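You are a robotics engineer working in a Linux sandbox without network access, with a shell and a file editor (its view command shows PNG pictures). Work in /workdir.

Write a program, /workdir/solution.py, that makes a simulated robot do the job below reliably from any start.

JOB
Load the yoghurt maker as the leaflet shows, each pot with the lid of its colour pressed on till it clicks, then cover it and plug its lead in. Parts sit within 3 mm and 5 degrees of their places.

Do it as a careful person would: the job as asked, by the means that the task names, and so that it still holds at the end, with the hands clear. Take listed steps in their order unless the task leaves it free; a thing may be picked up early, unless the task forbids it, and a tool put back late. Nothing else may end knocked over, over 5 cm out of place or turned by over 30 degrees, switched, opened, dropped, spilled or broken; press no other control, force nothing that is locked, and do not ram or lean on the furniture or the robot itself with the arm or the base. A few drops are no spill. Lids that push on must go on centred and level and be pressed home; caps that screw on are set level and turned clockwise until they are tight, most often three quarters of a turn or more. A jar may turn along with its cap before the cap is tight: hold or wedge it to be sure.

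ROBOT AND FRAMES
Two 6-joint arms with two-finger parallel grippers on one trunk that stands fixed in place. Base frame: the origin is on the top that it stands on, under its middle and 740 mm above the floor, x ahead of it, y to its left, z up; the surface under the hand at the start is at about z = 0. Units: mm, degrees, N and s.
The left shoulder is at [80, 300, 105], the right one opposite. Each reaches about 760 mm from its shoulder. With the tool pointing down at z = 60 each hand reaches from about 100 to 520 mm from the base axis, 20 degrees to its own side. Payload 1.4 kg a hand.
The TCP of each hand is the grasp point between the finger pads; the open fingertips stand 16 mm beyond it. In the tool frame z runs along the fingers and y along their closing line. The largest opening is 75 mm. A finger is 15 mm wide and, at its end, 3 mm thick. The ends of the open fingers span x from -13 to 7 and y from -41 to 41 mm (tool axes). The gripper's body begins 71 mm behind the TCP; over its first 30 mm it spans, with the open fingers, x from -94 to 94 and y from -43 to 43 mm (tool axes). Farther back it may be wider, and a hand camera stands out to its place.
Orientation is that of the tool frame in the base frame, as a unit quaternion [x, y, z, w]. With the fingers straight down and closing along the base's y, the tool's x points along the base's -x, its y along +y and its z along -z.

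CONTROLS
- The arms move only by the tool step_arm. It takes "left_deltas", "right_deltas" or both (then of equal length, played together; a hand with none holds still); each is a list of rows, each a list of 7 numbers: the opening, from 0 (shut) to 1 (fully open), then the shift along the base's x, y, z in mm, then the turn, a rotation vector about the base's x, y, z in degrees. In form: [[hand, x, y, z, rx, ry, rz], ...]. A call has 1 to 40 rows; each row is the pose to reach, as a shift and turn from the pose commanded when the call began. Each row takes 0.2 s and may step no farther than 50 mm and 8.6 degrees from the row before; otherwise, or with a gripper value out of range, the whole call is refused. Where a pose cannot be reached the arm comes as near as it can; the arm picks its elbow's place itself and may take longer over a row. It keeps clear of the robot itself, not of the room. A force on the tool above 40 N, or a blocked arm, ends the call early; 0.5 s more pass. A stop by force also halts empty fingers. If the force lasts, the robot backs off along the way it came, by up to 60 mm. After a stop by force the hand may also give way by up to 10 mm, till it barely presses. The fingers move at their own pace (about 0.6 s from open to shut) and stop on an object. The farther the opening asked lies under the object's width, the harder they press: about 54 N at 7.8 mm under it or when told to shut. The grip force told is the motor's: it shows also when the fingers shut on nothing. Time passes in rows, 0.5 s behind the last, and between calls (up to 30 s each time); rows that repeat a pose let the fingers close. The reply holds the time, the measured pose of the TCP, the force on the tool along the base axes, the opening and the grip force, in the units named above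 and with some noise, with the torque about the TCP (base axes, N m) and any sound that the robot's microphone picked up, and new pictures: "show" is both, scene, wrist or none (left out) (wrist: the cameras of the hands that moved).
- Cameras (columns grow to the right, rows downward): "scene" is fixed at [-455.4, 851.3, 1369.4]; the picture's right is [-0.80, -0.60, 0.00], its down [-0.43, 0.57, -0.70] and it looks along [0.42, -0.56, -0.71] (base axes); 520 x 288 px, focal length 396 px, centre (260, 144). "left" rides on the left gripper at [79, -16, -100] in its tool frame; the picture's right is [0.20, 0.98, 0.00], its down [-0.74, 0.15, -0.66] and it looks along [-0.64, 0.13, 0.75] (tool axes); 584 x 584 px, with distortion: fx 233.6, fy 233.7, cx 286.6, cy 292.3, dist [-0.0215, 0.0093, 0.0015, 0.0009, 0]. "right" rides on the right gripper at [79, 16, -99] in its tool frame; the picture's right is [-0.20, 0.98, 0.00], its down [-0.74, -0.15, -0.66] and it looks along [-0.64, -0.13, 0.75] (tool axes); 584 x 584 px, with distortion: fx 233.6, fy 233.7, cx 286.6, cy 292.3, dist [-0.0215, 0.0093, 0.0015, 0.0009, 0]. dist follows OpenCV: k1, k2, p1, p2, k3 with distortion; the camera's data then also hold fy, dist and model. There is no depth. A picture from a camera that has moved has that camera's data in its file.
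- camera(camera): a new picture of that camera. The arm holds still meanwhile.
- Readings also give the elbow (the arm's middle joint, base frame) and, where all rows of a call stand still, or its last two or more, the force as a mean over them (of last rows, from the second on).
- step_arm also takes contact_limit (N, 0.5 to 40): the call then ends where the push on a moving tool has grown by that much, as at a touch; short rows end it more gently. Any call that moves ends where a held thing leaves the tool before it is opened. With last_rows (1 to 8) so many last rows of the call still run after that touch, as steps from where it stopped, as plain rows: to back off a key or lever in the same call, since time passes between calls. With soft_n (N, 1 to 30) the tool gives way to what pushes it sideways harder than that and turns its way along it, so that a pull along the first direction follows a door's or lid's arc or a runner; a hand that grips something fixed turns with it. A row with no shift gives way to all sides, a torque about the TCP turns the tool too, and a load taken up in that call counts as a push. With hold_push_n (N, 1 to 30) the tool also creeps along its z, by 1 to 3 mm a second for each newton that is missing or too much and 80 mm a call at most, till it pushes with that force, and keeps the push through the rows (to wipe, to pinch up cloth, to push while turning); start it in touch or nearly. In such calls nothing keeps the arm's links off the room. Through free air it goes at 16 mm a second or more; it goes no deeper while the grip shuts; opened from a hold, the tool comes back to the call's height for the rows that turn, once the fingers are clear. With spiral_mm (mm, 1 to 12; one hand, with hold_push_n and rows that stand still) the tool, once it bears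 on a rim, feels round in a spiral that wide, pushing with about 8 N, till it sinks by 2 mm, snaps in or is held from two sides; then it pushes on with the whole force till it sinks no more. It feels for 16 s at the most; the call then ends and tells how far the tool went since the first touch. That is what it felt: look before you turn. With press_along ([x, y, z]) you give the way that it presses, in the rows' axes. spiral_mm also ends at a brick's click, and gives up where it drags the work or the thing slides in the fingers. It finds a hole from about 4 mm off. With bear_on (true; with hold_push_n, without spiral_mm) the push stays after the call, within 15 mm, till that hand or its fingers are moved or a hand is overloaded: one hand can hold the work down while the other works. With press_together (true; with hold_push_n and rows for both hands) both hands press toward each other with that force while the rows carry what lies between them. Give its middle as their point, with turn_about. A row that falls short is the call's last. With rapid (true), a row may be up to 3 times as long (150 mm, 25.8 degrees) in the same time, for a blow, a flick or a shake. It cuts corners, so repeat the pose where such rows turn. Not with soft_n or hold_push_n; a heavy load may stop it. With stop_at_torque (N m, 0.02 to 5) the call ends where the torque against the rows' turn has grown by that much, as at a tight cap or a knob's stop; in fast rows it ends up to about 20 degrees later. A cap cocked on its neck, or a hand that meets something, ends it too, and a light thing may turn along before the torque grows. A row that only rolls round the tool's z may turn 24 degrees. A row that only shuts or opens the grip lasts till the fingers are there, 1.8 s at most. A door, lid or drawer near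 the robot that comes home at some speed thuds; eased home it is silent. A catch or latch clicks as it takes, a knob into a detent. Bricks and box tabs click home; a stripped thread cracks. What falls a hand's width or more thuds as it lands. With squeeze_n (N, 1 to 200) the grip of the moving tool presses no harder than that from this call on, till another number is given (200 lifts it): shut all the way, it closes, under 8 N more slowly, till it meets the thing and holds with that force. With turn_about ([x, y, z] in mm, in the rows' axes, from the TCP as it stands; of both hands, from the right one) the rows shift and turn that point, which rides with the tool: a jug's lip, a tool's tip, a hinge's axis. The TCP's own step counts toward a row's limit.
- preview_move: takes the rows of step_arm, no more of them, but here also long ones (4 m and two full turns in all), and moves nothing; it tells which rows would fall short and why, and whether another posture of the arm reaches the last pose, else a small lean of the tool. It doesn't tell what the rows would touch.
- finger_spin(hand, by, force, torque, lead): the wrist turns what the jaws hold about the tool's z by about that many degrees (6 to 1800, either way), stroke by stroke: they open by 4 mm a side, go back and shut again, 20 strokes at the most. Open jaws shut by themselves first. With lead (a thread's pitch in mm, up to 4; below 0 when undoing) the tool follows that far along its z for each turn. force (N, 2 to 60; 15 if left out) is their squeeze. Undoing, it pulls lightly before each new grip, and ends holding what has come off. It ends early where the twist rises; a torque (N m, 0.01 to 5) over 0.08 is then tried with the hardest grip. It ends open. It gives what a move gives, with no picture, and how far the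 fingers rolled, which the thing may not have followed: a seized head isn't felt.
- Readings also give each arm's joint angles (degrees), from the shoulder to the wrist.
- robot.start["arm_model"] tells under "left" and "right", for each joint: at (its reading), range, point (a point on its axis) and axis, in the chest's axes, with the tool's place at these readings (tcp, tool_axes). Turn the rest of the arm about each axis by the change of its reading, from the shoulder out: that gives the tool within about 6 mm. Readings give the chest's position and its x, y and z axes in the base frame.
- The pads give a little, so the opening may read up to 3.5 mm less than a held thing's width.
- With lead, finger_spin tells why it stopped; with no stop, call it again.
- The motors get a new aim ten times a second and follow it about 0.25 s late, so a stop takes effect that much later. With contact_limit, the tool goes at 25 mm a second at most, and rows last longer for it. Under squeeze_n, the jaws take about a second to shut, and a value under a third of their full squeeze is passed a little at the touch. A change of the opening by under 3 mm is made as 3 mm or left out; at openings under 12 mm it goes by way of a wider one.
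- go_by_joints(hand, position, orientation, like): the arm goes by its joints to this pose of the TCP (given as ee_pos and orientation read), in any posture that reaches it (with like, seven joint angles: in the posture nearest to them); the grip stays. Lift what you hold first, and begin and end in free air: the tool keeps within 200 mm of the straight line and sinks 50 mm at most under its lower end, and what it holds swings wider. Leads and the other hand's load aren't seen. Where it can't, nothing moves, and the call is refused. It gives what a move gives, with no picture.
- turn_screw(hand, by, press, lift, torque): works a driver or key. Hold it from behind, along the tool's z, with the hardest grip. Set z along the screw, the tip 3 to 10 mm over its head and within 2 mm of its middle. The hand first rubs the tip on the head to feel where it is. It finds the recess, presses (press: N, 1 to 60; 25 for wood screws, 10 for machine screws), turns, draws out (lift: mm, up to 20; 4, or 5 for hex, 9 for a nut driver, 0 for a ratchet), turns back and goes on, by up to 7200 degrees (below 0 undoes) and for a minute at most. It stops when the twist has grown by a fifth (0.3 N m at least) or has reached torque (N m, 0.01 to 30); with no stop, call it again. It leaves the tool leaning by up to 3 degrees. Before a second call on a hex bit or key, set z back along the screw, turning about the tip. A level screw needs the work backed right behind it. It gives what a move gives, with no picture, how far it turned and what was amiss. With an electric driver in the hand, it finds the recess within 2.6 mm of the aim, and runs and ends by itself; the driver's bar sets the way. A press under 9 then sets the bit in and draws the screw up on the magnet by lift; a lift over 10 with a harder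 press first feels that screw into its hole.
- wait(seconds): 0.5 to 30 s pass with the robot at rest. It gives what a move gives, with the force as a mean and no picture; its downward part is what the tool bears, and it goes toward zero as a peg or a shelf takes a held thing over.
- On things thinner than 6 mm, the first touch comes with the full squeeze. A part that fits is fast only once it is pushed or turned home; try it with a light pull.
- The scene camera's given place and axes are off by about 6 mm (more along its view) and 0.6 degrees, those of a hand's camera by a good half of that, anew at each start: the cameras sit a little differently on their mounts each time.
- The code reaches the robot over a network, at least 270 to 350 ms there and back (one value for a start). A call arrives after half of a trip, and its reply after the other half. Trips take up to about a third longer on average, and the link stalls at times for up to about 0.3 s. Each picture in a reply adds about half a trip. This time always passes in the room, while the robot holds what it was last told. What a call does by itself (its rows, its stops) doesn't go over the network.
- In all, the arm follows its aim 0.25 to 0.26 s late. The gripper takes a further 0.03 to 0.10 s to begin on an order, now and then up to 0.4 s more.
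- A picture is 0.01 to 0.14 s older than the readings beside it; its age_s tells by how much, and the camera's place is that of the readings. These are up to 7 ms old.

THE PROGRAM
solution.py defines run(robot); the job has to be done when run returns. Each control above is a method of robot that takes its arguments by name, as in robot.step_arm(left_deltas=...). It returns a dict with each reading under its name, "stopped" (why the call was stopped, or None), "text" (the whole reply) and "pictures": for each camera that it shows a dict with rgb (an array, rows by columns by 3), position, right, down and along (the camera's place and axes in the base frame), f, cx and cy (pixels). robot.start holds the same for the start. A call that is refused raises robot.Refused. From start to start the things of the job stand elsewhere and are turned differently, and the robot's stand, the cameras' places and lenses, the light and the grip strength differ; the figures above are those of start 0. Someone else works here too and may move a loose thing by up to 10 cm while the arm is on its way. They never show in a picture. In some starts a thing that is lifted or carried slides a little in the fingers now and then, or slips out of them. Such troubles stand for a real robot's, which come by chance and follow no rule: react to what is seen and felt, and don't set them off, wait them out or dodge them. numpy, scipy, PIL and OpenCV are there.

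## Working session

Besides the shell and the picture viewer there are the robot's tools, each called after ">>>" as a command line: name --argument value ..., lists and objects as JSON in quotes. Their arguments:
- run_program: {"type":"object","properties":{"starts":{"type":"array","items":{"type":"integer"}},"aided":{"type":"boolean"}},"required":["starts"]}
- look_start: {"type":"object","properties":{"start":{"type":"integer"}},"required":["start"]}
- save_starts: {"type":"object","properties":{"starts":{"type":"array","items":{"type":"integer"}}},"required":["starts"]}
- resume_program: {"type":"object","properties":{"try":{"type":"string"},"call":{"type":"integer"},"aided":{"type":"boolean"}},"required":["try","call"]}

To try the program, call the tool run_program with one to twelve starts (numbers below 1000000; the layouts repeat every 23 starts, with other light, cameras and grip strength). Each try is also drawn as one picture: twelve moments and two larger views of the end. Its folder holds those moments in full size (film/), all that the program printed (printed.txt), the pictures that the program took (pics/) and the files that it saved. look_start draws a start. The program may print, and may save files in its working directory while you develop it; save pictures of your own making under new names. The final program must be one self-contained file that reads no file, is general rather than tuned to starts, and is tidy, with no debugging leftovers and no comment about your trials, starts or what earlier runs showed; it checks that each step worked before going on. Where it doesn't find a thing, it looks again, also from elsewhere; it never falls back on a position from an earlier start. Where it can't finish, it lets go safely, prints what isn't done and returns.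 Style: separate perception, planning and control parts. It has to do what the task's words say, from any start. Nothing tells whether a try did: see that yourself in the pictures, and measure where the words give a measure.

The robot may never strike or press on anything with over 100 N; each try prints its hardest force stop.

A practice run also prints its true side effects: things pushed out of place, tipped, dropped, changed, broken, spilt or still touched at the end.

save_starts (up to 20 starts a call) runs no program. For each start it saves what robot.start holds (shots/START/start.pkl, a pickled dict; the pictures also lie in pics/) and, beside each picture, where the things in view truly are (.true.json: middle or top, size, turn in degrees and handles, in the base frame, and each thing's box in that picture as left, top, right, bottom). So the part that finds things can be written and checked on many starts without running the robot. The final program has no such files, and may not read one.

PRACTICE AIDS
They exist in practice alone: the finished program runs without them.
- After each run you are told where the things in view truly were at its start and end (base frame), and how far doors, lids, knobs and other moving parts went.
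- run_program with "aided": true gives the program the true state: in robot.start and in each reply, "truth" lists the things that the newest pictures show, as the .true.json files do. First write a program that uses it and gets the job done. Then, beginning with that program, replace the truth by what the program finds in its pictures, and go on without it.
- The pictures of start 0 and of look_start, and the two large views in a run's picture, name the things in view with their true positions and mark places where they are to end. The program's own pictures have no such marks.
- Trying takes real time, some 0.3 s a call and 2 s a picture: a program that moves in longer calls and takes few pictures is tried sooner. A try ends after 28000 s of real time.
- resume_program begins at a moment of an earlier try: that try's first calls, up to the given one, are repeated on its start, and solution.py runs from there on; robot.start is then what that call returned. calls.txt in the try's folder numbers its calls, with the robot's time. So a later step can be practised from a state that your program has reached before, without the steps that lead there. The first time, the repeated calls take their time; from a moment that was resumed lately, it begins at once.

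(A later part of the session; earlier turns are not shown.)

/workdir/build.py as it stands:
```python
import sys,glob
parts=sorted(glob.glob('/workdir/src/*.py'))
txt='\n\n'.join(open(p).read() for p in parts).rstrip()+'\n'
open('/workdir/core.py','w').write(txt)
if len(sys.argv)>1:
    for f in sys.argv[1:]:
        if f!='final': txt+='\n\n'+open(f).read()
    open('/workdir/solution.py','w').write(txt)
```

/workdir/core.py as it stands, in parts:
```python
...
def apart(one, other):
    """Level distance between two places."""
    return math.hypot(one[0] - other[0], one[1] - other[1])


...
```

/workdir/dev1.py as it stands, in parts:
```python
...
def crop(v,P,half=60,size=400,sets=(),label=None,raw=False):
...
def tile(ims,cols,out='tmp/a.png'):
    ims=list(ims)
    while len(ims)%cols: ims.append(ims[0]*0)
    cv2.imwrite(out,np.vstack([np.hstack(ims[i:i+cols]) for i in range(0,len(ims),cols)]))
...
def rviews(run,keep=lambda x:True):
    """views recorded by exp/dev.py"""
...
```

```bash
cd /workdir && W=190 ./trc 076_start148 184 258 | grep -v "bear\|sink\|drift" | head -70; cat src/65_plan.py
```

```text
185 393s DROPPED purple pot at [-89.1   8.3 163.3] seat [-72.   0.  24.] 16 19
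186 395s TROUBLE load_pot RIG drop
188 398s lookout [ 362.6 -372.1    0. ]
190 401s lookout [ 366.8 -298.7    1.1]
192 408s  maker True [ 364.8 -299.1    0.6] 90.2 0.77/255 n2 ([ 357.2, -301.5,    0. ]), 90.0)
192 408s STRAY purple pot [] truth []
192 408s plan 1 fit right purple pot [ 343.3 -542.6    0. ] t10/0 [ 365.1 -371.1   24.6] 1.71
194 433s  confirm purple pot False [ 343.3 -542.6    0. ] 0.38/28 ([ 407., -480.,    0.]), 0)
194 433s plan 1 fit right purple pot [ 180.8 -312.     0. ] t10/-25 [ 365.1 -371.1   24.6] 5.29
196 443s  confirm purple pot True [ 180.3 -311.    -1.4] 0.84/61 ([ 169., -310.,    0.]), 0)
196 443s plan 1 fit right purple pot [ 180.3 -311.    -1.4] t10/-25 [ 365.1 -371.1   24.6] 5.52
199 450s  confirm purple pot True [ 180.7 -310.9   -1.6] 0.89/63 ([ 169., -310.,    0.]), 0)
212 468s  load [ 0.5  0.2 37.7] pitch 10.07 lean 0.34 [ 180.9 -309.8   60.6] 0.98/51 0.98/51 w 53.0 ([ 169., -310.,    0.]), 0)
214 474s  load [ 0.4  0.3 37.8] pitch 10.04 lean 0.42 [ 364.9 -371.8  117. ] 0.94/49 0.94/49 w 53.0 ([ 354., -301.,   24.]), 0)
214 474s  maker True [ 366.4 -300.3    0.8] 90.49 0.65/144 n2 ([ 357.2, -301.5,    0. ]), 90.0)
216 478s  load [ 0.3  0.3 37.9] pitch 10.03 lean 0.91 [ 363.  -371.2   65. ] 0.94/49 0.94/49 w 53.0 ([ 354., -301.,   24.]), 0)
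216 478s  maker True [ 366.6 -299.7   -0.1] 90.38 0.64/130 n2 ([ 357.2, -301.5,    0. ]), 90.0)
219 481s  load [ 0.3  0.4 37.8] pitch 9.88 lean 0.19 [ 367.2 -371.2   54.1] 0.96/50 0.96/50 w 53.0 ([ 354., -301.,   24.]), 0)
219 481s  maker True [ 366.3 -299.     0.3] 90.22 0.71/142 n2 ([ 357.2, -301.5,    0. ]), 90.0)
231 498s  admit True 0.86/60 [ 0.2 -0.5 -1.9] ([ 354., -301.,   24.]), 0)
231 498s STEP 5 load_pot ('purple', 6) cpu89
231 498s plan 1 fit right purple pot [ 340.7 -543.6    0. ] t15/0 [ 428.5 -262.8   24.3] 0.78
233 504s  confirm purple pot False [ 340.7 -543.6    0. ] 0.49/35 ([ 407., -480.,    0.]), 0)
233 504s plan 0
233 504s lookout [ 340.7 -543.6    0. ]
235 508s plan 0
235 508s lookout [ 366.3 -299.     0.3]
237 516s  maker True [ 365.4 -298.2    0.4] 90.24 0.77/294 n2 ([ 357.2, -301.5,    0. ]), 90.0)
237 516s STRAY purple pot [] truth []
237 516s plan 1 fit right purple pot [ 343.2 -539.1    0. ] t15/0 [ 427.6 -262.    24.4] 0.78
239 540s  confirm purple pot False [ 343.2 -539.1    0. ] 0.57/41 ([ 407., -480.,    0.]), 0)
239 540s plan 0
239 540s lookout [ 343.2 -539.1    0. ]
241 545s plan 0
241 545s lookout [ 365.4 -298.2    0.4]
243 553s  maker True [ 365.5 -298.6    0.6] 90.26 0.77/291 n2 ([ 357.2, -301.5,    0. ]), 90.0)
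243 553s STRAY purple pot [] truth []
243 553s plan 1 fit right purple pot [ 343.9 -540.3    0. ] t15/0 [ 427.7 -262.3   24.6] 0.78
245 577s  confirm purple pot False [ 343.9 -540.3    0. ] 0.60/43 ([ 407., -480.,    0.]), 0)
245 577s plan 0
245 577s lookout [ 343.9 -540.3    0. ]
247 582s plan 0
247 582s lookout [ 365.5 -298.6    0.6]
249 590s  maker True [ 365.  -299.     0.1] 90.11 0.79/301 n2 ([ 357.2, -301.5,    0. ]), 90.0)
249 590s STRAY purple pot [] truth []
249 590s plan 1 fit right purple pot [ 342.1 -539.4    0. ] t15/0 [ 427.3 -262.9   24.1] 0.78
251 613s  confirm purple pot False [ 342.1 -539.4    0. ] 0.67/48 ([ 407., -480.,    0.]), 0)
251 613s plan 0
251 613s lookout [ 342.1 -539.4    0. ]
253 617s plan 0
253 617s lookout [ 365.  -299.     0.1]
255 625s  maker True [ 365.5 -298.6    0.1] 90.1 0.77/295 n2 ([ 357.2, -301.5,    0. ]), 90.0)
255 625s STRAY purple pot [] truth []
255 625s plan 1 fit right purple pot [ 342.7 -538.9    0. ] t15/0 [ 427.8 -262.5   24.1] 0.78
257 648s  confirm purple pot False [ 342.7 -538.9    0. ] 0.61/44 ([ 407., -480.,    0.]), 0)
257 648s plan 0
257 648s lookout [ 342.7 -538.9    0. ]
# =============================================================================
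# Planning: grips and moves
# =============================================================================

@dataclass
class Grip:
    """How the fingers take one kind of thing."""
    height: float           # over the thing's foot
    width: float
    approach: float         # the opening on the way to it
    release: float          # the opening that lets it go
    fitting_tilt: float     # the most that the hand may lean when it fits the thing into the maker


GRIPS = {"pot": Grip(39, 53.3, 75, 64, 35), "fallen pot": Grip(27, 53.3, 75, 64, 0),
         "lid": Grip(12.5, 54.4, 75, 66, 45), "cover": Grip(77, 31, 60, 55, 45),
         "plug": Grip(10, 18.9, 45, 40, 5), "maker": Grip(36, 20.7, 40, 40, 10)}
TILTS = (15, 10, 20, 5, 25, 0, 30, 35, 40, 45, 50, 55, 60, 64, 68, 72)
# For what lies the wrong way up: the hand's lean when it takes it, how it is set down, and the hand's way from there.
FLIPS = {"lid": (45, shift(-30, 0, 27.3) @ turn(1, 85), (55, 0, -8)), "fallen pot": (48, ON_FOOT, (0, 0, 0))}
TIP = 16.0              # from the TCP to the fingers' ends
WEB = 36.0              # from the maker's middle to the wall between two wells
LID_FORCE, PLUG_FORCE, DRAG_FORCE, FLIP_FORCE = 33.0, 30.0, 7.0, 14.0
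FLIP_SQUEEZE, FULL_SQUEEZE = 12.0, 200.0
EASY_COST, STAGE_COST, DRAG_COST, HANDOVER_COST = 8.0, 2.0, 9.0, 4.0


def grip_pose(kind, tilt):
    """The tool in the frame of a thing that it grips, heading along x. A level hand holds by its very tips."""
    level = max(0.0, tilt - 55) / 20
    return hand_pose((GRIPS[kind].height + 4 * level) * UP, 0, tilt) @ shift(0, 0, -9 - 4 * level)


@dataclass
class Move:
    """What to do with a thing next: "fit" it into the maker, "stage" it nearer, "drag" it into reach or "flip" it."""
    action: str
    arm: object
    thing: Thing
    pick: Shaft
    goal: np.ndarray
    cost: float


def cheapest(moves):
    return min(filter(None, moves), key=lambda move: move.cost, default=None)


class Planner(Space):
    """Chooses arms, grips and places."""

    def shun(self, move):
        self.shunned.append(move)

    def nearest_arm(self, place):
        return min(self.arms, key=lambda arm: apart(arm.linkage.base, place))

    def site(self, arm, frame, grip, opening, headings=(), **options):
        """The best shaft to a grip on a thing in this frame, with one of these headings or else from any side."""
        place = frame[:3, 3]
        outward, step = bearing(place - arm.linkage.base), 5 if apart(place, arm.linkage.base) < 160 else 15
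        asides = [wrap(heading - outward) for heading in headings] or range(-90, 91, step)
        choices = [(abs(aside) / 45, frame @ turn(2, outward + aside) @ grip) for aside in asides]
        return self.best_shaft(arm, choices, opening, **options)

    def pick_site(self, arm, thing, tilt, opening, original, sides=(0, 180)):
        """The best shaft to a thing, which may stand in for an original elsewhere. A long thing is taken across."""
        headings = [bearing(thing.pose[:, 0]) + side for side in sides if thing.kind in POINTED]
        return self.site(arm, unturned(thing.pose), grip_pose(thing.kind, tilt), opening, headings, without=[original],
                         floor=thing.place[2], leeway=LEEWAY * bool(headings))

    def drop_site(self, action, arm, load, place, without=()):
        """The best shaft down which a held thing, posed in the tool frame, gets to a place."""
        return self.site(arm, shift(*place), inverse(load.pose), GRIPS[load.kind].release, load=load, without=without,
                         push=LID_FORCE * ((action, load.kind) == ("fit", "lid")))

    def landing(self, action, arm, places):
        """A shaft for an arm's load at the first of these places that has one, or None.

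        What is held so low down that the fingers would touch first may fall the last bit.
        """
        shafts = (self.drop_site(action, arm, arm.load, place + fall * UP) for place in places for fall in (0, 4))
        return next(filter(None, shafts), None)

    def carry(self, action, arm, thing, goal, original=None):
        """The best way for one arm to take a thing to a goal in one grip, or None."""
        best, sizes = None, GRIPS[thing.kind]
        for opening, tilt in product((sizes.approach, sizes.release), TILTS):
            cost = abs(tilt - 14) / 10 + 2 * (opening < sizes.approach)
            if action == "fit" and tilt > sizes.fitting_tilt or best and cost >= best.cost:
                continue
            pick = self.pick_site(arm, thing, tilt, opening, original)
            drop = pick and self.drop_site(action, arm, in_hand(pick.pose, thing), goal, [thing, original])
            if drop:
                best = cheapest([best, Move(action, arm, thing, pick, goal, cost + pick.cost + drop.cost)])
        return best

    def spots(self, thing, arm, margin=0.0):
        """Free places, first those that are handy for this arm and the one at the maker, and far from the unknown."""
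        fitter, free = self.nearest_arm(self.scene.maker.place), self.scene.free_spots(thing, margin)

        def cost(spot, charted):
            ranges = [apart(spot, one.linkage.base) for one in (arm, fitter)]
            return (sum(max(0, 260 - far) * 3 + max(0, far - 330) for far in ranges) + 1500 * max(0.0, 0.92 - charted)
                    + 3 * max(0.0, 170 - length(spot)) + 0.2 * apart(spot, thing.place))

        spread = []
        for spot in free[np.argsort(list(map(cost, free, self.scene.charted(free, 160))))]:
            if len(spread) < 12 and all(apart(spot, other) > 40 for other in spread):
                spread.append(spot)
        return spread

    def free_landing(self, arm):
        """A shaft for an arm's load at a free place on the table, or None."""
        return self.landing("stage", arm, self.spots(replace(arm.load, pose=arm.tool @ arm.load.pose), arm))

    def flip_sites(self, arm, thing, load, without=()):
        """Free places, each with a shaft down which a held lid gets onto its rim, or a fallen pot onto its foot."""
        _, set_down, stroke = FLIPS[thing.kind]
        grip = set_down @ inverse(load.pose)
        for spot in self.spots(thing, arm, 0.7 * stroke[0]):
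            shaft = self.site(arm, shift(*spot), grip, GRIPS[thing.kind].release, load=load, without=without,
                              leeway=LEEWAY, stroke=stroke @ grip[:3, :3])
            if shaft:
                yield spot, shaft

    def flipping(self, arm, thing, original=None):
        """A move that takes an upturned lid or a fallen pot in a grip in which it can be set right, or None."""
        pick = self.pick_site(arm, thing, FLIPS[thing.kind][0], FULL_OPENING, original, sides=(0,))
        if pick and any(self.flip_sites(arm, thing, in_hand(pick.pose, thing), [thing, original])):
            return Move("flip", arm, thing, pick, thing.place, pick.cost)
        return None

    def main_moves(self, thing, goal, original=None):
        """The moves that fit a thing from where it is, or that flip it if it needs that first."""
        if thing.upturned or thing.kind == "fallen pot":
            return (self.flipping(arm, thing, original) for arm in self.arms)
        return [self.carry("fit", self.nearest_arm(self.scene.maker.place), thing, goal, original)]

    def staging(self, arm, thing, goal):
        """A move to a free place from which the thing's main move can be made."""
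        if thing.kind not in POINTED and not self.carry("stage", arm, thing, thing.place):
            return None
        for spot in self.spots(thing, arm):
            move, there = self.carry("stage", arm, thing, spot), standing(spot, bearing(spot - arm.linkage.base))
            if move and any(self.main_moves(replace(thing, pose=there), goal, thing)):
                return replace(move, cost=move.cost + STAGE_COST)
        return None

    def dragging(self, thing):
        """A move that draws a lid or the cover by the shut fingertips: nearer if it is far, or away from an arm's foot.

        The tips hook over a lid's far edge if they get there. If they only press on its top they may slide,
        so then the stroke is too short for them to slide off and flip it.
        """
        arm = self.nearest_arm(thing.place)
        outward, far = bearing(thing.place - arm.linkage.base), apart(thing.place, arm.linkage.base)
        top, outs = (HEIGHT["lid"], (36, 16, 4)) if thing.kind == "lid" else (COVER_TOP, (-34, -46, -58))

        def tips(out, *angles):
            return hand_pose(thing.place + top * UP + out * unit(outward), *angles) @ shift(0, 0, -TIP)

        if far > 400:       # with the camera out to one side
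            choices = [(tilt / 10 + (outs[0] - out) / 4, tips(out, outward, tilt, roll))
                       for out, tilt, roll in product(outs, (45, 52, 58, 63), (90, -90))]
        else:
            choices = [(abs(aside) / 45 + out / 4, tips(out, outward + aside, tilt))
                       for out, tilt, aside in product((0, 6, 16), (0, 5, 10, 20), range(-60, 61, 5))]
        pick = (far > 400 or far < 160) and self.best_shaft(arm, choices, 0, without=[thing])
        if not pick:
            return None
        out = (apply(pick.pose, TIP * UP) - thing.place) @ unit(outward)
        stroke = 24 if far < 160 else -out - 20 if 0 < out < RADIUS["lid"] else -80

        def open_part(aside):
            steps = np.outer(np.linspace(0, stroke, 11), unit(outward + aside))
            free = [gaps([shift(*step) @ pick.pose], hand_balls(arm, 0), self.scene.solids([thing])).min() > 5
                    and self.scene.has_room(thing, thing.place + step, 2) for step in steps[1:]]
            return steps[np.cumprod(free).sum()]

        way = max(map(open_part, (0, 20, -20)), key=lambda way: round(length(way)))
        return Move("drag", arm, thing, pick, thing.place + way, DRAG_COST + pick.cost) if length(way) > 15 else None

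    def next_move(self, things, goal, at_hand=None):
        """The best move to get any of these things to a goal in the maker, or None. An arm at hand is preferred."""
        def priced(moves):
            return [replace(move, cost=move.cost + HANDOVER_COST * (at_hand not in (None, move.arm)))
                    for move in moves if move]

        fitter = self.nearest_arm(self.scene.maker.place)
        things = sorted(things, key=lambda thing: apart(thing.place, fitter.linkage.base))
        moves = priced(move for thing in things for move in self.main_moves(thing, goal))
        for thing in things:
            if not any(move.cost < EASY_COST for move in moves):
                moves += priced([thing.kind in ("lid", "cover") and self.dragging(thing)]
                                + [self.staging(arm, thing, goal) for arm in self.arms])
        return cheapest(moves)

    def plugging(self, plug, maker, margin, without=()):
        """The best grip for taking the plug to the socket of a maker in this pose and pushing it home, or None.

        The hand heads towards the lead, so that its camera looks down on the socket.
        The joints have to stay a margin from their limits.
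        """
        seat = maker @ PLUG_SEAT
        tail, anchor = apply(seat, (-70, 0, 0)), apply(plug.pose, (-450, 0, 0))
        in_the_way = crosses_cylinder(anchor - maker[:3, 3], tail[None] - maker[:3, 3], RADIUS["maker"] + 10, 99).any()
        carried, swung = apart(seat[:3, 3], plug.place), wrap(bearing(seat[:, 0]) - bearing(plug.pose[:, 0]))
        strain = 50 * in_the_way + max(0.0, apart(tail, anchor) - 420) / 15 + (carried / 120) ** 4 + (swung / 90) ** 2
        moves = []
        for arm, tilt in product(self.arms, (0, 3, GRIPS["plug"].fitting_tilt)):
            grip = turn(2, 180) @ grip_pose("plug", tilt)
            joints = arm.calibration.joints(seat @ grip)
            room = min(arm.linkage.room(joints + arm.linkage.give(joints, PLUG_FORCE * seat[:3, 0])),
                       *(arm.calibration.room(seat @ shift(*offset) @ grip) for offset in ((0, 0, 0), (-30, 0, 25))))
            pick = room > margin and self.best_shaft(arm, [(0.0, plug.pose @ grip)], GRIPS["plug"].approach, without,
                                                     floor=plug.place[2], leeway=LEEWAY)
            if pick:
                cost = strain + pick.cost + tilt / 10 + 2 * max(0.0, 1 - room / 10)
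                moves.append(Move("fit", arm, plug, pick, seat[:3, 3], cost))
        return cheapest(moves)

    def maker_turn(self, plug, reluctance):
        """By how much to turn the maker for the plug to reach its socket; not at all if that is nearly as good."""
        moves = {angle: self.plugging(plug, self.scene.maker.pose @ turn(2, angle), 4, self.scene.loose)
                 for angle in range(-180, 181, 5) if abs(angle) != 5}
        options = [(move.cost + abs(angle) / 90 + reluctance * bool(angle), angle)
                   for angle, move in moves.items() if move]
        if not options:
            raise Trouble("there is no way to get the plug into the socket")
        return min(options)[1]

    def stroke(self, angle):
        """A grip on a wall between two wells by which the empty maker can be turned that far."""
        maker = self.scene.maker
        arm, choices = self.nearest_arm(maker.place), []
        for wall, side, tilt in product(range(0, 360, 60), (90, -90), (0, 5, 10)):
            grip = turn(2, wall) @ standing((WEB, 0, 0), side) @ grip_pose("maker", tilt)
            end = maker.pose @ turn(2, angle) @ grip
            if shaft_over(arm, end, hand_balls(arm, 40), self.ceiling):
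                choices.append((tilt / 10 + 2 * max(0.0, 1 - arm.calibration.room(end) / 20), maker.pose @ grip))
        pick = self.best_shaft(arm, choices, GRIPS["maker"].approach, without=[maker])
        if pick is None:
            raise Trouble("there is no way to take hold of the maker")
        return Move("turn", arm, maker, pick, maker.place, pick.cost)

    def lookout(self, place, arm=None):
        """An arm, and a pose from which its camera has a near look at a place."""
        arm = arm or self.nearest_arm(place)
        radius = float(np.clip(apart(place, arm.linkage.base) - 70, 190, 560))
        tilt = np.interp(radius, (300, 560), (15, 48))
        return arm, stance(arm, bearing(place - arm.linkage.base), radius, self.ceiling + 70, tilt)
```

```bash
cd /workdir && cat dev1.py; ls runs/076_start148 runs/076_start148/pics | head -20
```

```text
import os,pickle,glob,json,time,sys
os.system('python3 /workdir/build.py')
from core import *
np.set_printoptions(precision=2,suppress=True,linewidth=200)
def readpose(o,h):
    T=shift(*o[h+'_ee_pos']); T[:3,:3]=Rotation.from_quat(o[h+'_orientation']).as_matrix(); return T
def campose(p):
    T=shift(*p['position']); T[:3,:3]=Rotation.from_matrix(np.array([p['right'],p['down'],p['along']]).T).as_matrix(); return T
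def rawview(o,h):
    T=readpose(o,h); p=o['pictures'][h]; return View(p,inverse(T)@campose(p),T,o[h+'_grip_width'])
def bgr(v): return np.clip(v.image,0,255).astype(np.uint8)[...,::-1].copy()
def dots(im,px,col,s=1,o=(0,0),r=1):
    for p in (np.asarray(px)-o+.5)*s-.5:
        if abs(p).max()<3000: cv2.circle(im,(int(p[0]*16),int(p[1]*16)),int(r*14),col,-1,cv2.LINE_AA,4)
def crop(v,P,half=60,size=400,sets=(),label=None,raw=False):
    c=np.round(v.project(np.array(P))).astype(int); o=c-half
    src=v.picture['rgb'][...,::-1] if raw else bgr(v)
    im=np.pad(src,((600,600),(600,600),(0,0)))[o[1]+600:o[1]+600+2*half,o[0]+600:o[0]+600+2*half]
    im=cv2.resize(im,(size,size),interpolation=cv2.INTER_CUBIC)
    for pts,col in sets: dots(im,v.project(pts),col,size/2/half,o)
    im=im[::-1,::-1].copy()
    if label: cv2.putText(im,str(label),(3,14),0,.5,(0,0,255),1)
    return im
def outline(v,shape,pose):
    r=shape(apply(inverse(pose),v.eye)); P=apply(pose,r[:,:3]); return P[v.sees(P)] if len(P) else P
def tile(ims,cols,out='tmp/a.png'):
    ims=list(ims)
    while len(ims)%cols: ims.append(ims[0]*0)
    cv2.imwrite(out,np.vstack([np.hstack(ims[i:i+cols]) for i in range(0,len(ims),cols)]))
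def views_of(run,cal='runs/011_start1/cal.pkl',h='right'):
    ex=pickle.load(open(cal,'rb')); L=pickle.load(open(f'runs/{run}/log.pkl','rb'))[0]; i=int(h=='right')
    c=Calibration(Linkage(h)); c.adopt(ex['off'][i]); out=[]
    for n,o in enumerate(L):
        if h in o.get('pictures',{}) and h+'_ee_pos' in o:
            v=View(o['pictures'][h],ex['mount'][i],c.tool(c.linkage.joints(readpose(o,h))),o[h+'_grip_width']); v.n=n; v.o=o; out.append(v)
    return out,ex['M']
def rectify(v,pose,u,w,res=.1):
    """picture warped on the plane pose @ (u,w,0)"""
    U,W=np.meshgrid(np.arange(*u,res),np.arange(w[1],w[0],-res)); px=v.project(apply(pose,np.dstack([U,W,0*U])))
    im=np.clip(v.sample(v.image,px,cv2.INTER_CUBIC),0,255); im=((im/255)**.7*255).astype(np.uint8)[...,::-1].copy()
    for x in range(int(np.ceil(u[0]/5)*5),int(u[1]),5):
        X=int((x-u[0])/res); im[::6,X]=(0,0,255); cv2.putText(im,str(x),(X,10),0,.35,(0,255,255))
    for y in range(int(np.ceil(w[0]/5)*5)+5,int(w[1]),5):
        Y=int((w[1]-y)/res); im[Y,::6]=(0,0,255); cv2.putText(im,str(y),(0,Y),0,.35,(0,255,255))
    return im
def rviews(run,keep=lambda x:True):
    """views recorded by exp/dev.py"""
    d=glob.glob(f'runs/{run}*')[0]; V,log=pickle.load(open(d+'/views.pkl','rb')); out={}; off=0
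    F=sorted(glob.glob(d+'/pics/*.png')); F=[f for f in F if not os.path.basename(f).startswith('000')]
    keys=list(dict.fromkeys((x['n'],x['arm']) for x in V)); byn={(int(os.path.basename(f).split('_')[0]),os.path.basename(f).split('_')[1][:-4]):f for f in F}
    if not all(k in byn for k in keys):
        ks=sorted(byn); idx={}
        for k in keys:
            x=[x for x in V if (x['n'],x['arm'])==k][0]
            idx[k]=min((q for q in ks if q[1]==k[1]),key=lambda q:length(np.subtract(json.load(open(byn[q][:-4]+'.json'))['position'],x['pic']['position'])))
        byn={k:byn[q] for k,q in idx.items()}
    for x in V:
        k=(x['n'],x['arm'])
        if x['n'] in out: out[x['n']].bys.append(x['by']); continue
        if not keep(x): continue
        v=View(dict(x['pic'],rgb=cv2.imread(byn[k])[...,::-1].copy()),x['mount'],x['tool'],x['opening']); v.n=x['n']; v.bys=[x['by']]; v.truth=x['truth']; v.arm=x['arm']
        S=Scene(); S.maker=x['maker'] and Thing(**x['maker']); S.fitted=[Thing(**t) for t in x['fitted']]; S.loose=[Thing(**t) for t in x['loose']]; v.scene=S; v.load=x['load'] and Thing(**x['load']); out[v.n]=v
    return out
def judged(v,shape,pose):
    """(good points, bad points) of a shape's visible edges"""
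    r=shape(apply(inverse(pose),v.eye)); r=r[v.sees(apply(pose,r[:,:3]))]; P=apply(pose,r[:,:3]); px=v.project(P)
    al=v.project(apply(pose,r[:,:3]+.1*r[:,3:6]))-px; n=al[:,::-1]*[-1,1]/np.linalg.norm(al,axis=1)[:,None]
    o,c=v.find_edges(px,n,r[:,6:],2); g=(c>.03)&(abs(o)<.8); return [(P[g],(0,255,0)),(P[~g],(0,0,255))]
class FakeArm:
    def __init__(s,n,st):
        s.name=n; s.linkage=Linkage(n); s.calibration=Calibration(s.linkage); s.calibration.adopt(st[0]); s.calibration.mount=st[1]
        s.tool=s.calibration.tool(s.linkage.joints(st[2])); s.load=None
def state(run,i):
    st=pickle.loads(pickle.load(open(glob.glob(f'runs/{run}*')[0]+'/states.pkl','rb'))[i]); S=Scene()
    for k,v in st['scene'].items(): setattr(S,k,[Thing(**t) for t in v] if k in('loose','fitted') else Thing(**v) if k=='maker' else v)
    A=[FakeArm(n,a) for n,a in zip(('left','right'),st['arms'])]
    return S,A,Planner(S,A)
def desc(a,p): return f"t{lean(p@DOWN):.0f}/{wrap(bearing(np.cross(p[:3,1],UP))-bearing(p[:3,3]-a.linkage.base)):.0f}"
runs/076_start148:
calls.txt
film
film.png
pics
printed.txt
solution.py
states.pkl
trace.txt
views.pkl

runs/076_start148/pics:
000_left.json
000_left.png
000_right.json
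000_right.png
000_scene.json
000_scene.png
003_left.json
003_left.png
```

```bash
cd /workdir && cat > tmp/i1.py <<'E'
from dev1 import *
V=rviews('076_start148',lambda x:x['n'] in(188,192,194,235,237,239))
tile([crop(v,(342,-540,30),130,400,label=n) for n,v in V.items()],3)
for n,v in V.items(): print(n,[(t['name'][:8],np.round(t['centre']),t['tilt']) for t in v.truth if apart(t['centre'],(342,-540))<150])
E
./py tmp/i1.py
```

```text
192 [('quince y', array([ 407., -480.,   32.]), 0), ('damson y', array([ 311., -473.,  149.]), 0)]
194 [('quince y', array([ 407., -480.,   32.]), 0), ('damson y', array([ 311., -473.,  149.]), 0)]
235 [('quince y', array([ 407., -480.,   32.]), 0), ('damson y', array([ 311., -473.,  149.]), 0)]
237 [('quince y', array([ 407., -480.,   32.]), 0), ('damson y', array([ 311., -473.,  149.]), 0)]
239 [('quince y', array([ 407., -480.,   32.]), 0), ('damson y', array([ 311., -473.,  149.]), 0)]
```

View /workdir/tmp/a.png

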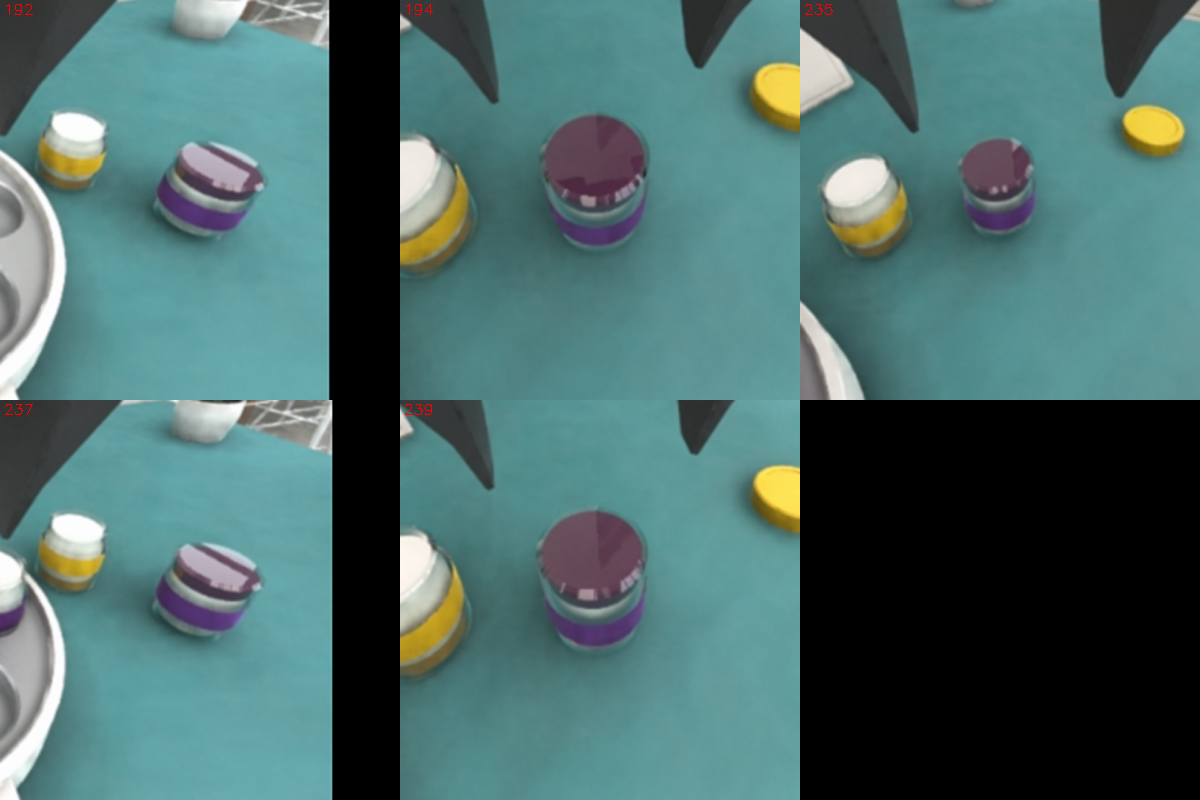

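```bash
cd /workdir && cat tmp/slips.py; python3 tmp/slips.py | tail -60; ls runs | sed 's/_start.*//' | sort | uniq -c | tail -25 | tr '\n' ' '
```

```text
from dev1 import *
import re
for d in sorted(glob.glob('runs/0[3-7]*')):
    if not os.path.exists(d+'/trace.txt') or not os.path.exists(d+'/views.pkl'): continue
    if d.split('/')[1][:3] in('070','071','072') : continue
    T=open(d+'/trace.txt').read().split('\n')
    ev=[l for l in T if 'left the tool' in l or 'TROUBLE' in l and 'slipped' in l]
    if not ev: continue
    V,log=pickle.load(open(d+'/views.pkl','rb')); log=dict(log); last=-9
    for l in ev:
        n=int(l.split()[0])
        if n-last<3: continue
        last=n
        vs=[x for x in V if x['n']<=n and x['load']]
        if not vs: continue
        x=vs[-1]; o=log[n]; p=np.array(o[x['arm']+'_ee_pos'])
        # time since grip
        k=n-1
        while k in log and (x['arm']+'_grip_width' not in log[k] or log[k][x['arm']+'_grasp_force']>5): k-=1
        print(d[5:],n,x['load']['kind'],'pos',p.round(),'to maker',round(apart(p,x['maker']['pose'][:3,3])),'dt',round(o['time_s']-log[k]['time_s'],1) if k in log else None, re.findall(r'row \d+',l))
035_start17 462 lid pos [ 215. -150.  139.] to maker 206 dt 8.6 ['row 9']
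035_start17 599 lid pos [252. 247.  53.] to maker 560 dt 3.4 ['row 3']
040_start21 152 pot pos [271. -81. 106.] to maker 310 dt 5.1 ['row 4']
042_start10 84 pot pos [ 542. -528.  102.] to maker 290 dt 5.0 ['row 4']
042_start10 148 pot pos [ 545. -530.   98.] to maker 292 dt 5.3 ['row 4']
042_start20 501 lid pos [208. -23. 133.] to maker 274 dt 7.9 ['row 5']
044_start8 755 plug pos [ 377. -210.   50.] to maker 178 dt 76.6 []
052_start52 264 pot pos [  89. -527.  104.] to maker 253 dt 6.6 []
052_start52 472 lid pos [ 168. -142.  137.] to maker 231 dt 8.4 ['row 6']
056_start50 281 pot pos [ 472. -473.  109.] to maker 211 dt 4.6 ['row 4']
056_start55 715 lid pos [762. 230. 127.] to maker 392 dt 4.1 ['row 4']
056_start56 481 lid pos [ 295. -111.  134.] to maker 202 dt 8.6 ['row 9']
056_start57 159 pot pos [ 582. -641.  111.] to maker 407 dt 5.4 ['row 4']
056_start57 492 lid pos [308. -79. 133.] to maker 230 dt 9.1 ['row 10']
059_start56 326 lid pos [314. 258. 131.] to maker 557 dt 8.5 ['row 7']
059_start56 719 lid pos [178.  50.  50.] to maker 396 dt 10.6 ['row 19']
059_start56 1345 lid pos [203.  39. 128.] to maker 375 dt 8.2 ['row 6']
060_start56 401 lid pos [181.  48. 102.] to maker 392 dt 10.2 ['row 17']
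064_start56 373 lid pos [180.  70.  25.] to maker 413 dt 28.5 ['row 4']
065_start56 1057 lid pos [172.   4.  39.] to maker 361 dt 3.3 ['row 3']
066_start56 449 lid pos [206. 157.  22.] to maker 484 dt 33.7 ['row 5']
067_start56 654 lid pos [147. 459. 173.] to maker 790 dt 1.8 ['row 3']
068_start100 300 pot pos [ 402. -629.  106.] to maker 322 dt 5.6 ['row 4']
068_start107 241 pot pos [ 460. -584.  107.] to maker 300 dt 5.2 ['row 4']
068_start107 548 lid pos [175.   3. 135.] to maker 354 dt 15.6 ['row 30']
069_start111 549 cover pos [470.   4. 176.] to maker 325 dt 8.6 ['row 7']
069_start117 121 pot pos [ 305. -476.  163.] to maker 177 dt 9.9 ['row 14']
069_start119 283 pot pos [ 130. -510.  108.] to maker 304 dt 6.4 []
073_start56 326 lid pos [298. 278. 132.] to maker 579 dt 9.6 ['row 7']
074_start120 426 lid pos [261.  -7. 150.] to maker 307 dt 12.7 ['row 21']
074_start125 91 pot pos [ 540. -529.  100.] to maker 288 dt 5.8 []
075_start131 44 pot pos [ 122. -436.  108.] to maker 266 dt 6.3 []
075_start134 84 pot pos [ 292. -265.  164.] to maker 75 dt 14.2 []
075_start138 562 lid pos [ 121. -460.  138.] to maker 231 dt 9.2 ['row 12']
075_start145 656 lid pos [746. 298. 131.] to maker 385 dt 4.0 ['row 4']
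      9 052       1 053       1 054       1 055       9 056       1 057       1 058       1 059       1 060       1 061       1 062       1 063       1 064       1 065       1 066       1 067      10 068      10 069       6 070       6 071       6 072       1 073      10 074      10 075       6 076 
```

```bash
cd /workdir && cat src/60_room.py; sed -n 1,100p src/20_geometry.py | grep -A3 "^def \|^[A-Z]" | grep -v '^--' | grep -v '^$' | head -110
```

```text
# =============================================================================
# Planning: the room that a hand needs
# =============================================================================

MAST = [(0, 0, 56, 48), (0, 0, 30, 900)]        # upright cylinders: x, y, radius, top
MAST_GUARD = [(0, 0, 56, 62), (0, 0, 42, 900)]  # what the robot keeps hands out of
JOINT_MARGIN, LEAST_GAP, LEEWAY = 4.0, 1.5, 25.0


def hand_balls(arm, opening):
    """Balls (x, y, z, radius) in the tool frame that trace the fingers, the body, the wrist and the camera."""
    z, far, near, thick = np.transpose([
        (16, -6.5, 6.5, 2.5), (8, -12, 7, 3.5), (0, -18, 8, 4.5), (-8, -24, 8.5, 5.5), (-16, -31, 9, 7),
        (-24, -38, 9.5, 9.5), (-32, -47, 10, 12), (-40, -59, 10.5, 15), (-46, -72, 10.5, 17), (-52, -93, 11, 20),
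        (-71, -93, 11, 21.5)])
    fingers = [np.c_[x, side * (opening / 2 + y), z, 0 * z]
               for x in np.linspace(far, near, 4) for y in (0 * z, thick) for side in (1, -1)]
    body = list(product((-94, -42, 11), (-43, 0, 43), (-58, -101), (0,)))
    return np.vstack(fingers + [body, (-44, 0, -135, 35), (-44, 0, -175, 35), (84, 17 * arm.linkage.side, -105, 21)])


def load_balls(load):
    """Points round the foot of a held thing, in the tool frame. The wide cover may swing a good deal lower."""
    if load is None:
        return np.zeros((0, 4))
    swing = max(25.0, lean(inverse(load.pose) @ DOWN) - 20) if load.kind == "cover" else 0.0
    return np.c_[apply(load.pose, rings((RADIUS[load.kind],), -swing)), np.zeros(16)]


def gaps(poses, balls, solids):
    """For each upright cylinder, how near the balls come to it in these tool poses."""
    solids = np.array(solids, float)
    if not len(poses) or not len(balls):
        return np.full(len(solids), np.inf)
    points = np.vstack([apply(pose, balls[:, :3]) for pose in poses])[:, None]
    aside = np.hypot(points[..., 0] - solids[:, 0], points[..., 1] - solids[:, 1]) - solids[:, 2]
    above = points[..., 2] - solids[:, 3]
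    distance = np.where((aside > 0) & (above > 0), np.hypot(aside, above), np.maximum(aside, above))
    return (distance - np.tile(balls[:, 3], len(poses))[:, None]).min(0)


def arm_rods(linkage, joints):
    """Rods (end, end, radius) round an arm's base plate, shoulder and upper arm, which the robot keeps hands out of."""
    shoulder = linkage.frames(joints)[0]
    joint, elbow = apply(shoulder, [(0, 0, 0), (0, 0, linkage.UPPER)])
    return [(linkage.base + (0, -77, 26), linkage.base + (0, 77, 26), 45), (linkage.base + (0, 0, 85), joint, 54),
            (joint, elbow, 48)]


def rod_gap(points, sizes, start, end, radius):
    along = np.clip((points - start) @ (end - start) / length(end - start) ** 2, 0, 1)
    return (np.linalg.norm(points - start - np.outer(along, end - start), axis=1) - sizes).min() - radius


@dataclass
class Shaft:
    """The way up from a working pose to the height of travel."""
    pose: np.ndarray
    offsets: tuple = ((0.0,) * 6,)      # shifts and turns of the pose, by growing height
    cost: float = 0.0
    opening: float = FULL_OPENING       # of the fingers, for which there is room in it

    def at(self, height):
        offsets = np.transpose(self.offsets)
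        change = [np.interp(height, offsets[2], values) for values in offsets]
        return moved(self.pose, np.r_[change[:2], height, change[3:]])

    @property
    def height(self):
        return self.offsets[-1][2]

    @property
    def top(self):
        return self.at(self.height)

    def between(self, start, end):
        """Poses from one height to another."""
        return [self.at(height) for height in np.linspace(start, end, 2 + int(abs(end - start) / 20))]


def shaft_over(arm, pose, balls, ceiling, margin=JOINT_MARGIN, leeway=0.0):
    """Straight up till all balls are over the ceiling, or None if there is no way.

    Where the joints' range ends, the hand leans outwards by up to the leeway, and is drawn in.
    """
    calibration, inward = arm.calibration, unit(bearing(arm.linkage.base - pose[:3, 3]))
    rise = max(0.0, ceiling - (apply(pose, balls[:, :3])[:, 2] - balls[:, 3]).min())
    offsets, pull, tilt, strain = [], 0.0, 0.0, calibration.strain(pose)
    for height in np.linspace(0, rise, 1 + math.ceil(rise / 12)):
        while True:
            offset = np.r_[height * UP + pull * inward, tilt * np.cross(UP, inward)]
            there = moved(pose, offset)
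            if calibration.room(there) >= margin and calibration.strain(there) <= strain:
                break
            if tilt + 1 <= min(leeway, height / 5):
                tilt += 1
            elif pull + 4 <= 1.4 * height:
                pull += 4
            else:
                return None
        offsets.append(offset)
    return Shaft(pose, tuple(offsets))


def stance(arm, swing, radius, z, tilt):
    """A pose that faces away from the arm's foot."""
    return hand_pose(arm.linkage.base + radius * unit(swing) + z * UP, swing, tilt)


def rest_pose(arm):
    return stance(arm, -60 * arm.linkage.side, 190, 167, 9)


class Space:
    """Finds free ways for one hand among the things of a scene, while the other arm rests."""

    def __init__(self, scene, arms):
        self.scene, self.arms = scene, arms
        self.shunned = []       # moves that have turned out not to work

    @property
    def ceiling(self):
        """The height over which hands and loads travel."""
        return max([118.0] + [solid[3] + 22 for solid in self.scene.solids()])

    def body_gap(self, arm, poses, balls):
        """How near the hand comes to the mast and the arms' feet, and the arm to the mast, as the robot reckons it."""
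        resting = [rod for other in self.arms if other is not arm
                   for rod in arm_rods(other.linkage, other.linkage.joints(rest_pose(other)))]
        found = [99.0]
        for pose in poses:
            wrist = apply(pose, -Linkage.TOOL) * [1, 1, 0]
            found.append(rod_gap(np.zeros((1, 3)), MAST_GUARD[1][2], arm.linkage.base, wrist, 25))
            if pose[0, 3] < 310:
                joints = arm.calibration.joints(pose)
                read = arm.linkage.forward(joints)
                points = apply(read, balls[:, :3])
                found += [rod_gap(points, 0.4 * balls[:, 3], *rod) for rod in resting + arm_rods(arm.linkage, joints)]
                found.append(gaps([read], balls, MAST_GUARD).min())
        return min(found)

    def can_push(self, arm, pose, force, balls):
        """Whether the motors may lead the joints as far as it takes to push down in this pose."""
        joints = arm.calibration.joints(pose)
        aimed = joints + arm.linkage.give(joints, -force * UP)
        return arm.linkage.room(aimed) > 0 and self.body_gap(arm, [arm.calibration.tool(aimed)], balls) > 0

    def failures(self, arm, pose, opening):
        """How often a grip like this one has turned out not to work."""
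        changes = (difference(pose, move.pick.pose) for move in self.shunned
                   if (move.arm, move.pick.opening) == (arm, opening))
        return sum(length(change[:3]) < 15 and length(change[3:]) < 7 for change in changes)

    def best_shaft(self, arm, choices, opening, without=(), load=None, floor=0.0, leeway=0.0, push=0.0,
                   stroke=(0, 0, 0)):
        """Of (cost, pose) choices, the shaft that costs least once tight spots count too; None if all are blocked.

        At the shaft's foot the hand may have to push down with a force, or to make a stroke, given in tool axes.
        """
        hand, carried, ceiling = hand_balls(arm, opening), load_balls(load), self.ceiling
        solids = self.scene.solids(without) + MAST + [(0, 0, 9999, floor)]
        best = None
        for cost, pose in sorted(choices, key=lambda choice: choice[0]):
            if best and cost >= best.cost:
                break
            shaft = shaft_over(arm, pose, np.vstack([hand, carried]), ceiling, leeway=leeway)
            if shaft is None:
                continue
            poses = [moved(pose, offset) for offset in shaft.offsets]
            drawn_in = [pose for pose, offset in zip(poses, shaft.offsets) if offset[:2].any()]
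            poses += line(pose, pose @ shift(*stroke))
            pressed = raised(pose, -7 if push else 0)
            free = np.minimum(gaps(poses + [pressed], hand, solids), gaps(drawn_in, carried, solids) - 4)
            if free.min() < LEAST_GAP or arm.calibration.room(poses[-1]) < JOINT_MARGIN:
                continue
            if push and not self.can_push(arm, pose, push, hand):
                continue
            body = self.body_gap(arm, poses, hand)
            if body >= LEAST_GAP:
                tightness = (np.maximum(1 - free / 12, 0) ** 2).sum() + 2 * max(0.0, 1 - body / 25) ** 2
                stretch = arm.calibration.strain(pose) + max(0.0, 1 - arm.calibration.room(pose) / 20)
                shaft.opening = opening
                shaft.cost = (cost + 3 * tightness + 2 * stretch + length(shaft.offsets[-1][:2]) / 40
                              + 6 * self.failures(arm, pose, opening))
                best = min(best or shaft, shaft, key=lambda shaft: shaft.cost)
        return best

    def way_up(self, arm, balls):
        """From where the tool is to the height of travel. A load is kept level if that can be done."""
        margin = min(1.0, arm.calibration.room(arm.tool))
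        for leeway in (0, 3, 8, LEEWAY) if arm.load else (LEEWAY,):
            shaft = shaft_over(arm, arm.tool, balls, self.ceiling, margin, leeway)
            if shaft:
                return shaft.between(0, shaft.height)
        return line(arm.tool, raised(arm.tool, 50))

    def route(self, arm, end, opening, load=None):
        """Up, round the arm's foot where nothing is in the way, and on to a pose at the height of travel."""
        balls = np.vstack([hand_balls(arm, opening), load_balls(load)])
        base, up = arm.linkage.base, self.way_up(arm, balls)
        start, solids = up[-1], self.scene.solids() + MAST
        least_room = min(1.0, arm.calibration.room(start), arm.calibration.room(end)) - 1

        def free(poses):
            return np.r_[gaps(poses, balls, solids), self.body_gap(arm, poses, balls)]

        @cache
        def is_open(one, other, wanted, slack):
            path = sweep(base, stops[one], stops[other])
            return (min(map(arm.calibration.room, path)) > least_room - slack
                    and (free(path) > np.minimum(at_ends - 3, wanted)).all())

        at_ends, (stops, detours) = free([start, end]), self.detours(arm, start, end)
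        for demands, detour in product(((10.0, 0.0), (10.0, 2.0), (1.0, 2.0)), detours):
            legs = list(zip([0, *detour], [*detour, 1]))
            if all(is_open(*leg, *demands) for leg in legs):
                return up + [pose for one, other in legs for pose in sweep(base, stops[one], stops[other])]
        raise Trouble(f"the {arm.name} hand finds no free way")

    @staticmethod
    def detours(arm, start, end):
        """Poses to pass through, beginning with start and end, and lists of their numbers to try in turn."""
        base, stops = arm.linkage.base, [start, end]
        swings, radii = zip(*((bearing(pose[:3, 3] - base), apart(pose[:3, 3], base)) for pose in stops))

        def numbered(poses):
            stops.extend(poses)
            return list(range(len(stops) - len(poses), len(stops)))

        def beside(pose, swing, radius):
            steps = [(other - radius) * unit(swing) for other in (min(*radii, 450), 300, 210)]
            return [shift(*step) @ pose for step in steps + [90 * unit(angle) for angle in (0, 50, -50)]]

        leaving, arriving = (numbered(beside(*one)) for one in zip((start, end), swings, radii))
        height, tilt = max(start[2, 3], end[2, 3]), (lean(start @ DOWN) + lean(end @ DOWN)) / 2
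        halfway = [stance(arm, np.mean(swings), radius, height, tilt) for radius in (np.mean(radii), 300, 210)]
        middles = [[number] for number in numbered(halfway)]
        direct = [[]] if apart(start[:3, 3], end[:3, 3]) < 80 else []
        pairs = sorted(product(leaving, arriving), key=sum)
        return stops, (direct + [list(pair) for pair in zip(leaving[:3], arriving)] + middles
                       + [[one, *middle, other] for middle in [[]] + middles for one, other in pairs])
def turn(axis, angle):
    """Pose that turns about the x (0), y (1) or z (2) axis."""
    c, s = math.cos(math.radians(angle)), math.sin(math.radians(angle))
    i, j = (axis + 1) % 3, (axis + 2) % 3
def shift(x, y, z):
    pose = np.eye(4)
    pose[:3, 3] = x, y, z
    return pose
def twist(vector):
    """Pose from a shift and a rotation vector."""
    pose = shift(*vector[:3])
    pose[:3, :3] = cv2.Rodrigues(np.radians(np.asarray(vector[3:], float)))[0]
def untwist(pose):
    return np.r_[pose[:3, 3], Rotation.from_matrix(pose[:3, :3]).as_rotvec(degrees=True)]
def inverse(pose):
    return np.linalg.inv(pose)
def apply(pose, points):
    return np.asarray(points, float) @ pose[:3, :3].T + pose[:3, 3]
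def difference(start, end):
    """Shift and rotation vector from one pose to another, in base axes."""
    return np.r_[end[:3, 3] - start[:3, 3], untwist(end @ inverse(start))[3:]]
def moved(pose, change):
    """The inverse of difference."""
    result = twist(np.r_[0, 0, 0, change[3:]]) @ pose
    result[:3, 3] = pose[:3, 3] + change[:3]
def line(start, end, step=25.0, swing=4.5, least=1):
    """Poses along a straight move, without its start."""
    change = difference(start, end)
    count = math.ceil(max(1, least, length(change[:3]) / step, length(change[3:]) / swing))
def sweep(centre, start, end, step=30.0, swing=5.5):
    """Poses along a move that swings round an upright axis, without its start."""
    first, last = bearing(start[:3, 3] - centre), bearing(end[:3, 3] - centre)
    local = inverse(standing(centre, first)) @ start
def raised(pose, height):
    return shift(0, 0, height) @ pose
def length(vector):
    return float(np.linalg.norm(vector))
def apart(one, other):
    """Level distance between two places."""
    return math.hypot(one[0] - other[0], one[1] - other[1])
def bearing(vector):
    return math.degrees(math.atan2(vector[1], vector[0]))
def unit(angle):
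    """Level unit vector(s) of a bearing."""
    a = np.radians(angle)
    return np.stack([np.cos(a), np.sin(a), np.zeros_like(a)], -1)
def wrap(angle, period=360.0):
    return (angle + period / 2) % period - period / 2
def lean(pose):
    """Angle between a pose's z axis and the vertical."""
    return math.degrees(math.acos(np.clip(pose[2, 2], -1, 1)))
```

```bash
cd /workdir && cat > tmp/i2.py <<'E'
from dev1 import *
CASES=[('076_start146',397),('076_start147',149),('076_start149',55),('076_start150',140),('076_start151',88),('075_start134',89)]
def case(run,n):
    v=rviews(run,lambda x:x['n']==n)[n]; return v
if __name__=='__main__':
    tile([crop(v,v.scene.maker.place+(0,0,50),150,500,label=c[0]) for c in CASES for v in [case(*c)]],3)
E
./py tmp/i2.py; grep -n "def unturned" -A5 src/20_geometry.py;  grep -n "def fit_edges" -B2 -A48 src/30_view.py
```

```text
110:def unturned(pose):
111-    """A pose that leans as this one does, with its x axis over that of the base."""
112-    return pose @ turn(2, -bearing(pose[:, 0]))
113-
114-
115-DOWN = np.diag([-1.0, 1.0, -1.0, 1.0])
168-
169-
170:def fit_edges(view, shape, start, freedom, reaches=(8, 5, 3, 2), faint=0.03, masked=True):
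171-    """Move a shape from its start pose till its edges lie on those of the picture.
172-
173-    shape(eye) gives the edge samples seen from an eye in its own frame; freedom holds
174-    the expected errors of the start pose, as a shift and a turn in that frame.
175-    """
176-    freedom = np.maximum(np.asarray(freedom, float), 1e-3)
177-    x, nudges = np.zeros(6), np.eye(6) * 0.01
178-    for reach in reaches:
179-        pose = start @ twist(x)
180-        rows = shape(apply(inverse(pose), view.eye))
181-        if masked and len(rows):
182-            rows = rows[view.sees(apply(pose, rows[:, :3]))]
183-        if len(rows) < 6:
184-            return Fit(start, 0.0, 0)
185-        points = rows[:, :3]
186-        pixels = view.project(apply(pose, points))
187-        along = view.project(apply(pose, points + 0.1 * rows[:, 3:6])) - pixels
188-        normals = along[:, ::-1] * [-1, 1] / np.maximum(np.linalg.norm(along, axis=1), 1e-9)[:, None]
189-        offsets, contrast = view.find_edges(pixels, normals, rows[:, 6:], reach)
190-        slopes = np.stack([((view.project(apply(start @ twist(x + nudge), points)) - pixels) * normals).sum(1)
191-                           for nudge in nudges], 1) / 0.01
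192-        step, scale = np.zeros(6), max(0.5, reach / 4)
193-        for width in (4, 2, 1, 1):
194-            misses = offsets - slopes @ step
195-            weights = (contrast > faint) / (1 + (misses / (scale * width)) ** 2) / (2 * scale) ** 2
196-            information = slopes.T @ (slopes * weights[:, None]) + np.diag(freedom ** -2)
197-            step = np.linalg.solve(information, slopes.T @ (weights * offsets) - x / freedom ** 2)
198-        x = x + step
199-    tolerance = np.clip(PLAY * view.focal[0] / np.linalg.norm(apply(pose, points) - view.eye, axis=1), 0.8, 1.6)
200-    good = (contrast > faint) & (np.abs(offsets - slopes @ step) < tolerance)
201-    return Fit(start @ twist(x), float(good.mean()), int(good.sum()))
202-
203-
204-def finger_edges(_eye):
205-    """The outline of the fully open fingers."""
206-    near, far, outer = [6.55, 37.5, 15.9], [-6.5, 37.5, 15.9], [6.55, 40, 15.9]
207-    bend, root, knee, hip = [-16.6, 37.5, 1.6], [-41.2, 37.5, -35.2], [9, 43.4, -14.2], [10.4, 52.7, -40]
208-    rows = np.vstack([edge(near, far, DARK, 3), edge(far, bend, DARK, 5), edge(bend, root, DARK, 9),
209-                      edge(knee, outer, DARK, 8), edge(hip, knee, DARK, 10), edge(outer, near, DARK, 1)])
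210-    return np.vstack([rows, rows * [1, -1, 1, -1, 1, -1, 1, 1, 1]])
211-
212-
213-def measure_mount(views):
214-    """The camera's true place on the hand, from where the open fingers show in the pictures."""
215-    errors = []
216-    for view in views:
217-        fit = fit_edges(view, finger_edges, view.tool, [3.3, 3.3, 3.5, 0.35, 0.35, 0.35],
218-                        (16, 12, 8, 5, 3, 2), masked=False)
```

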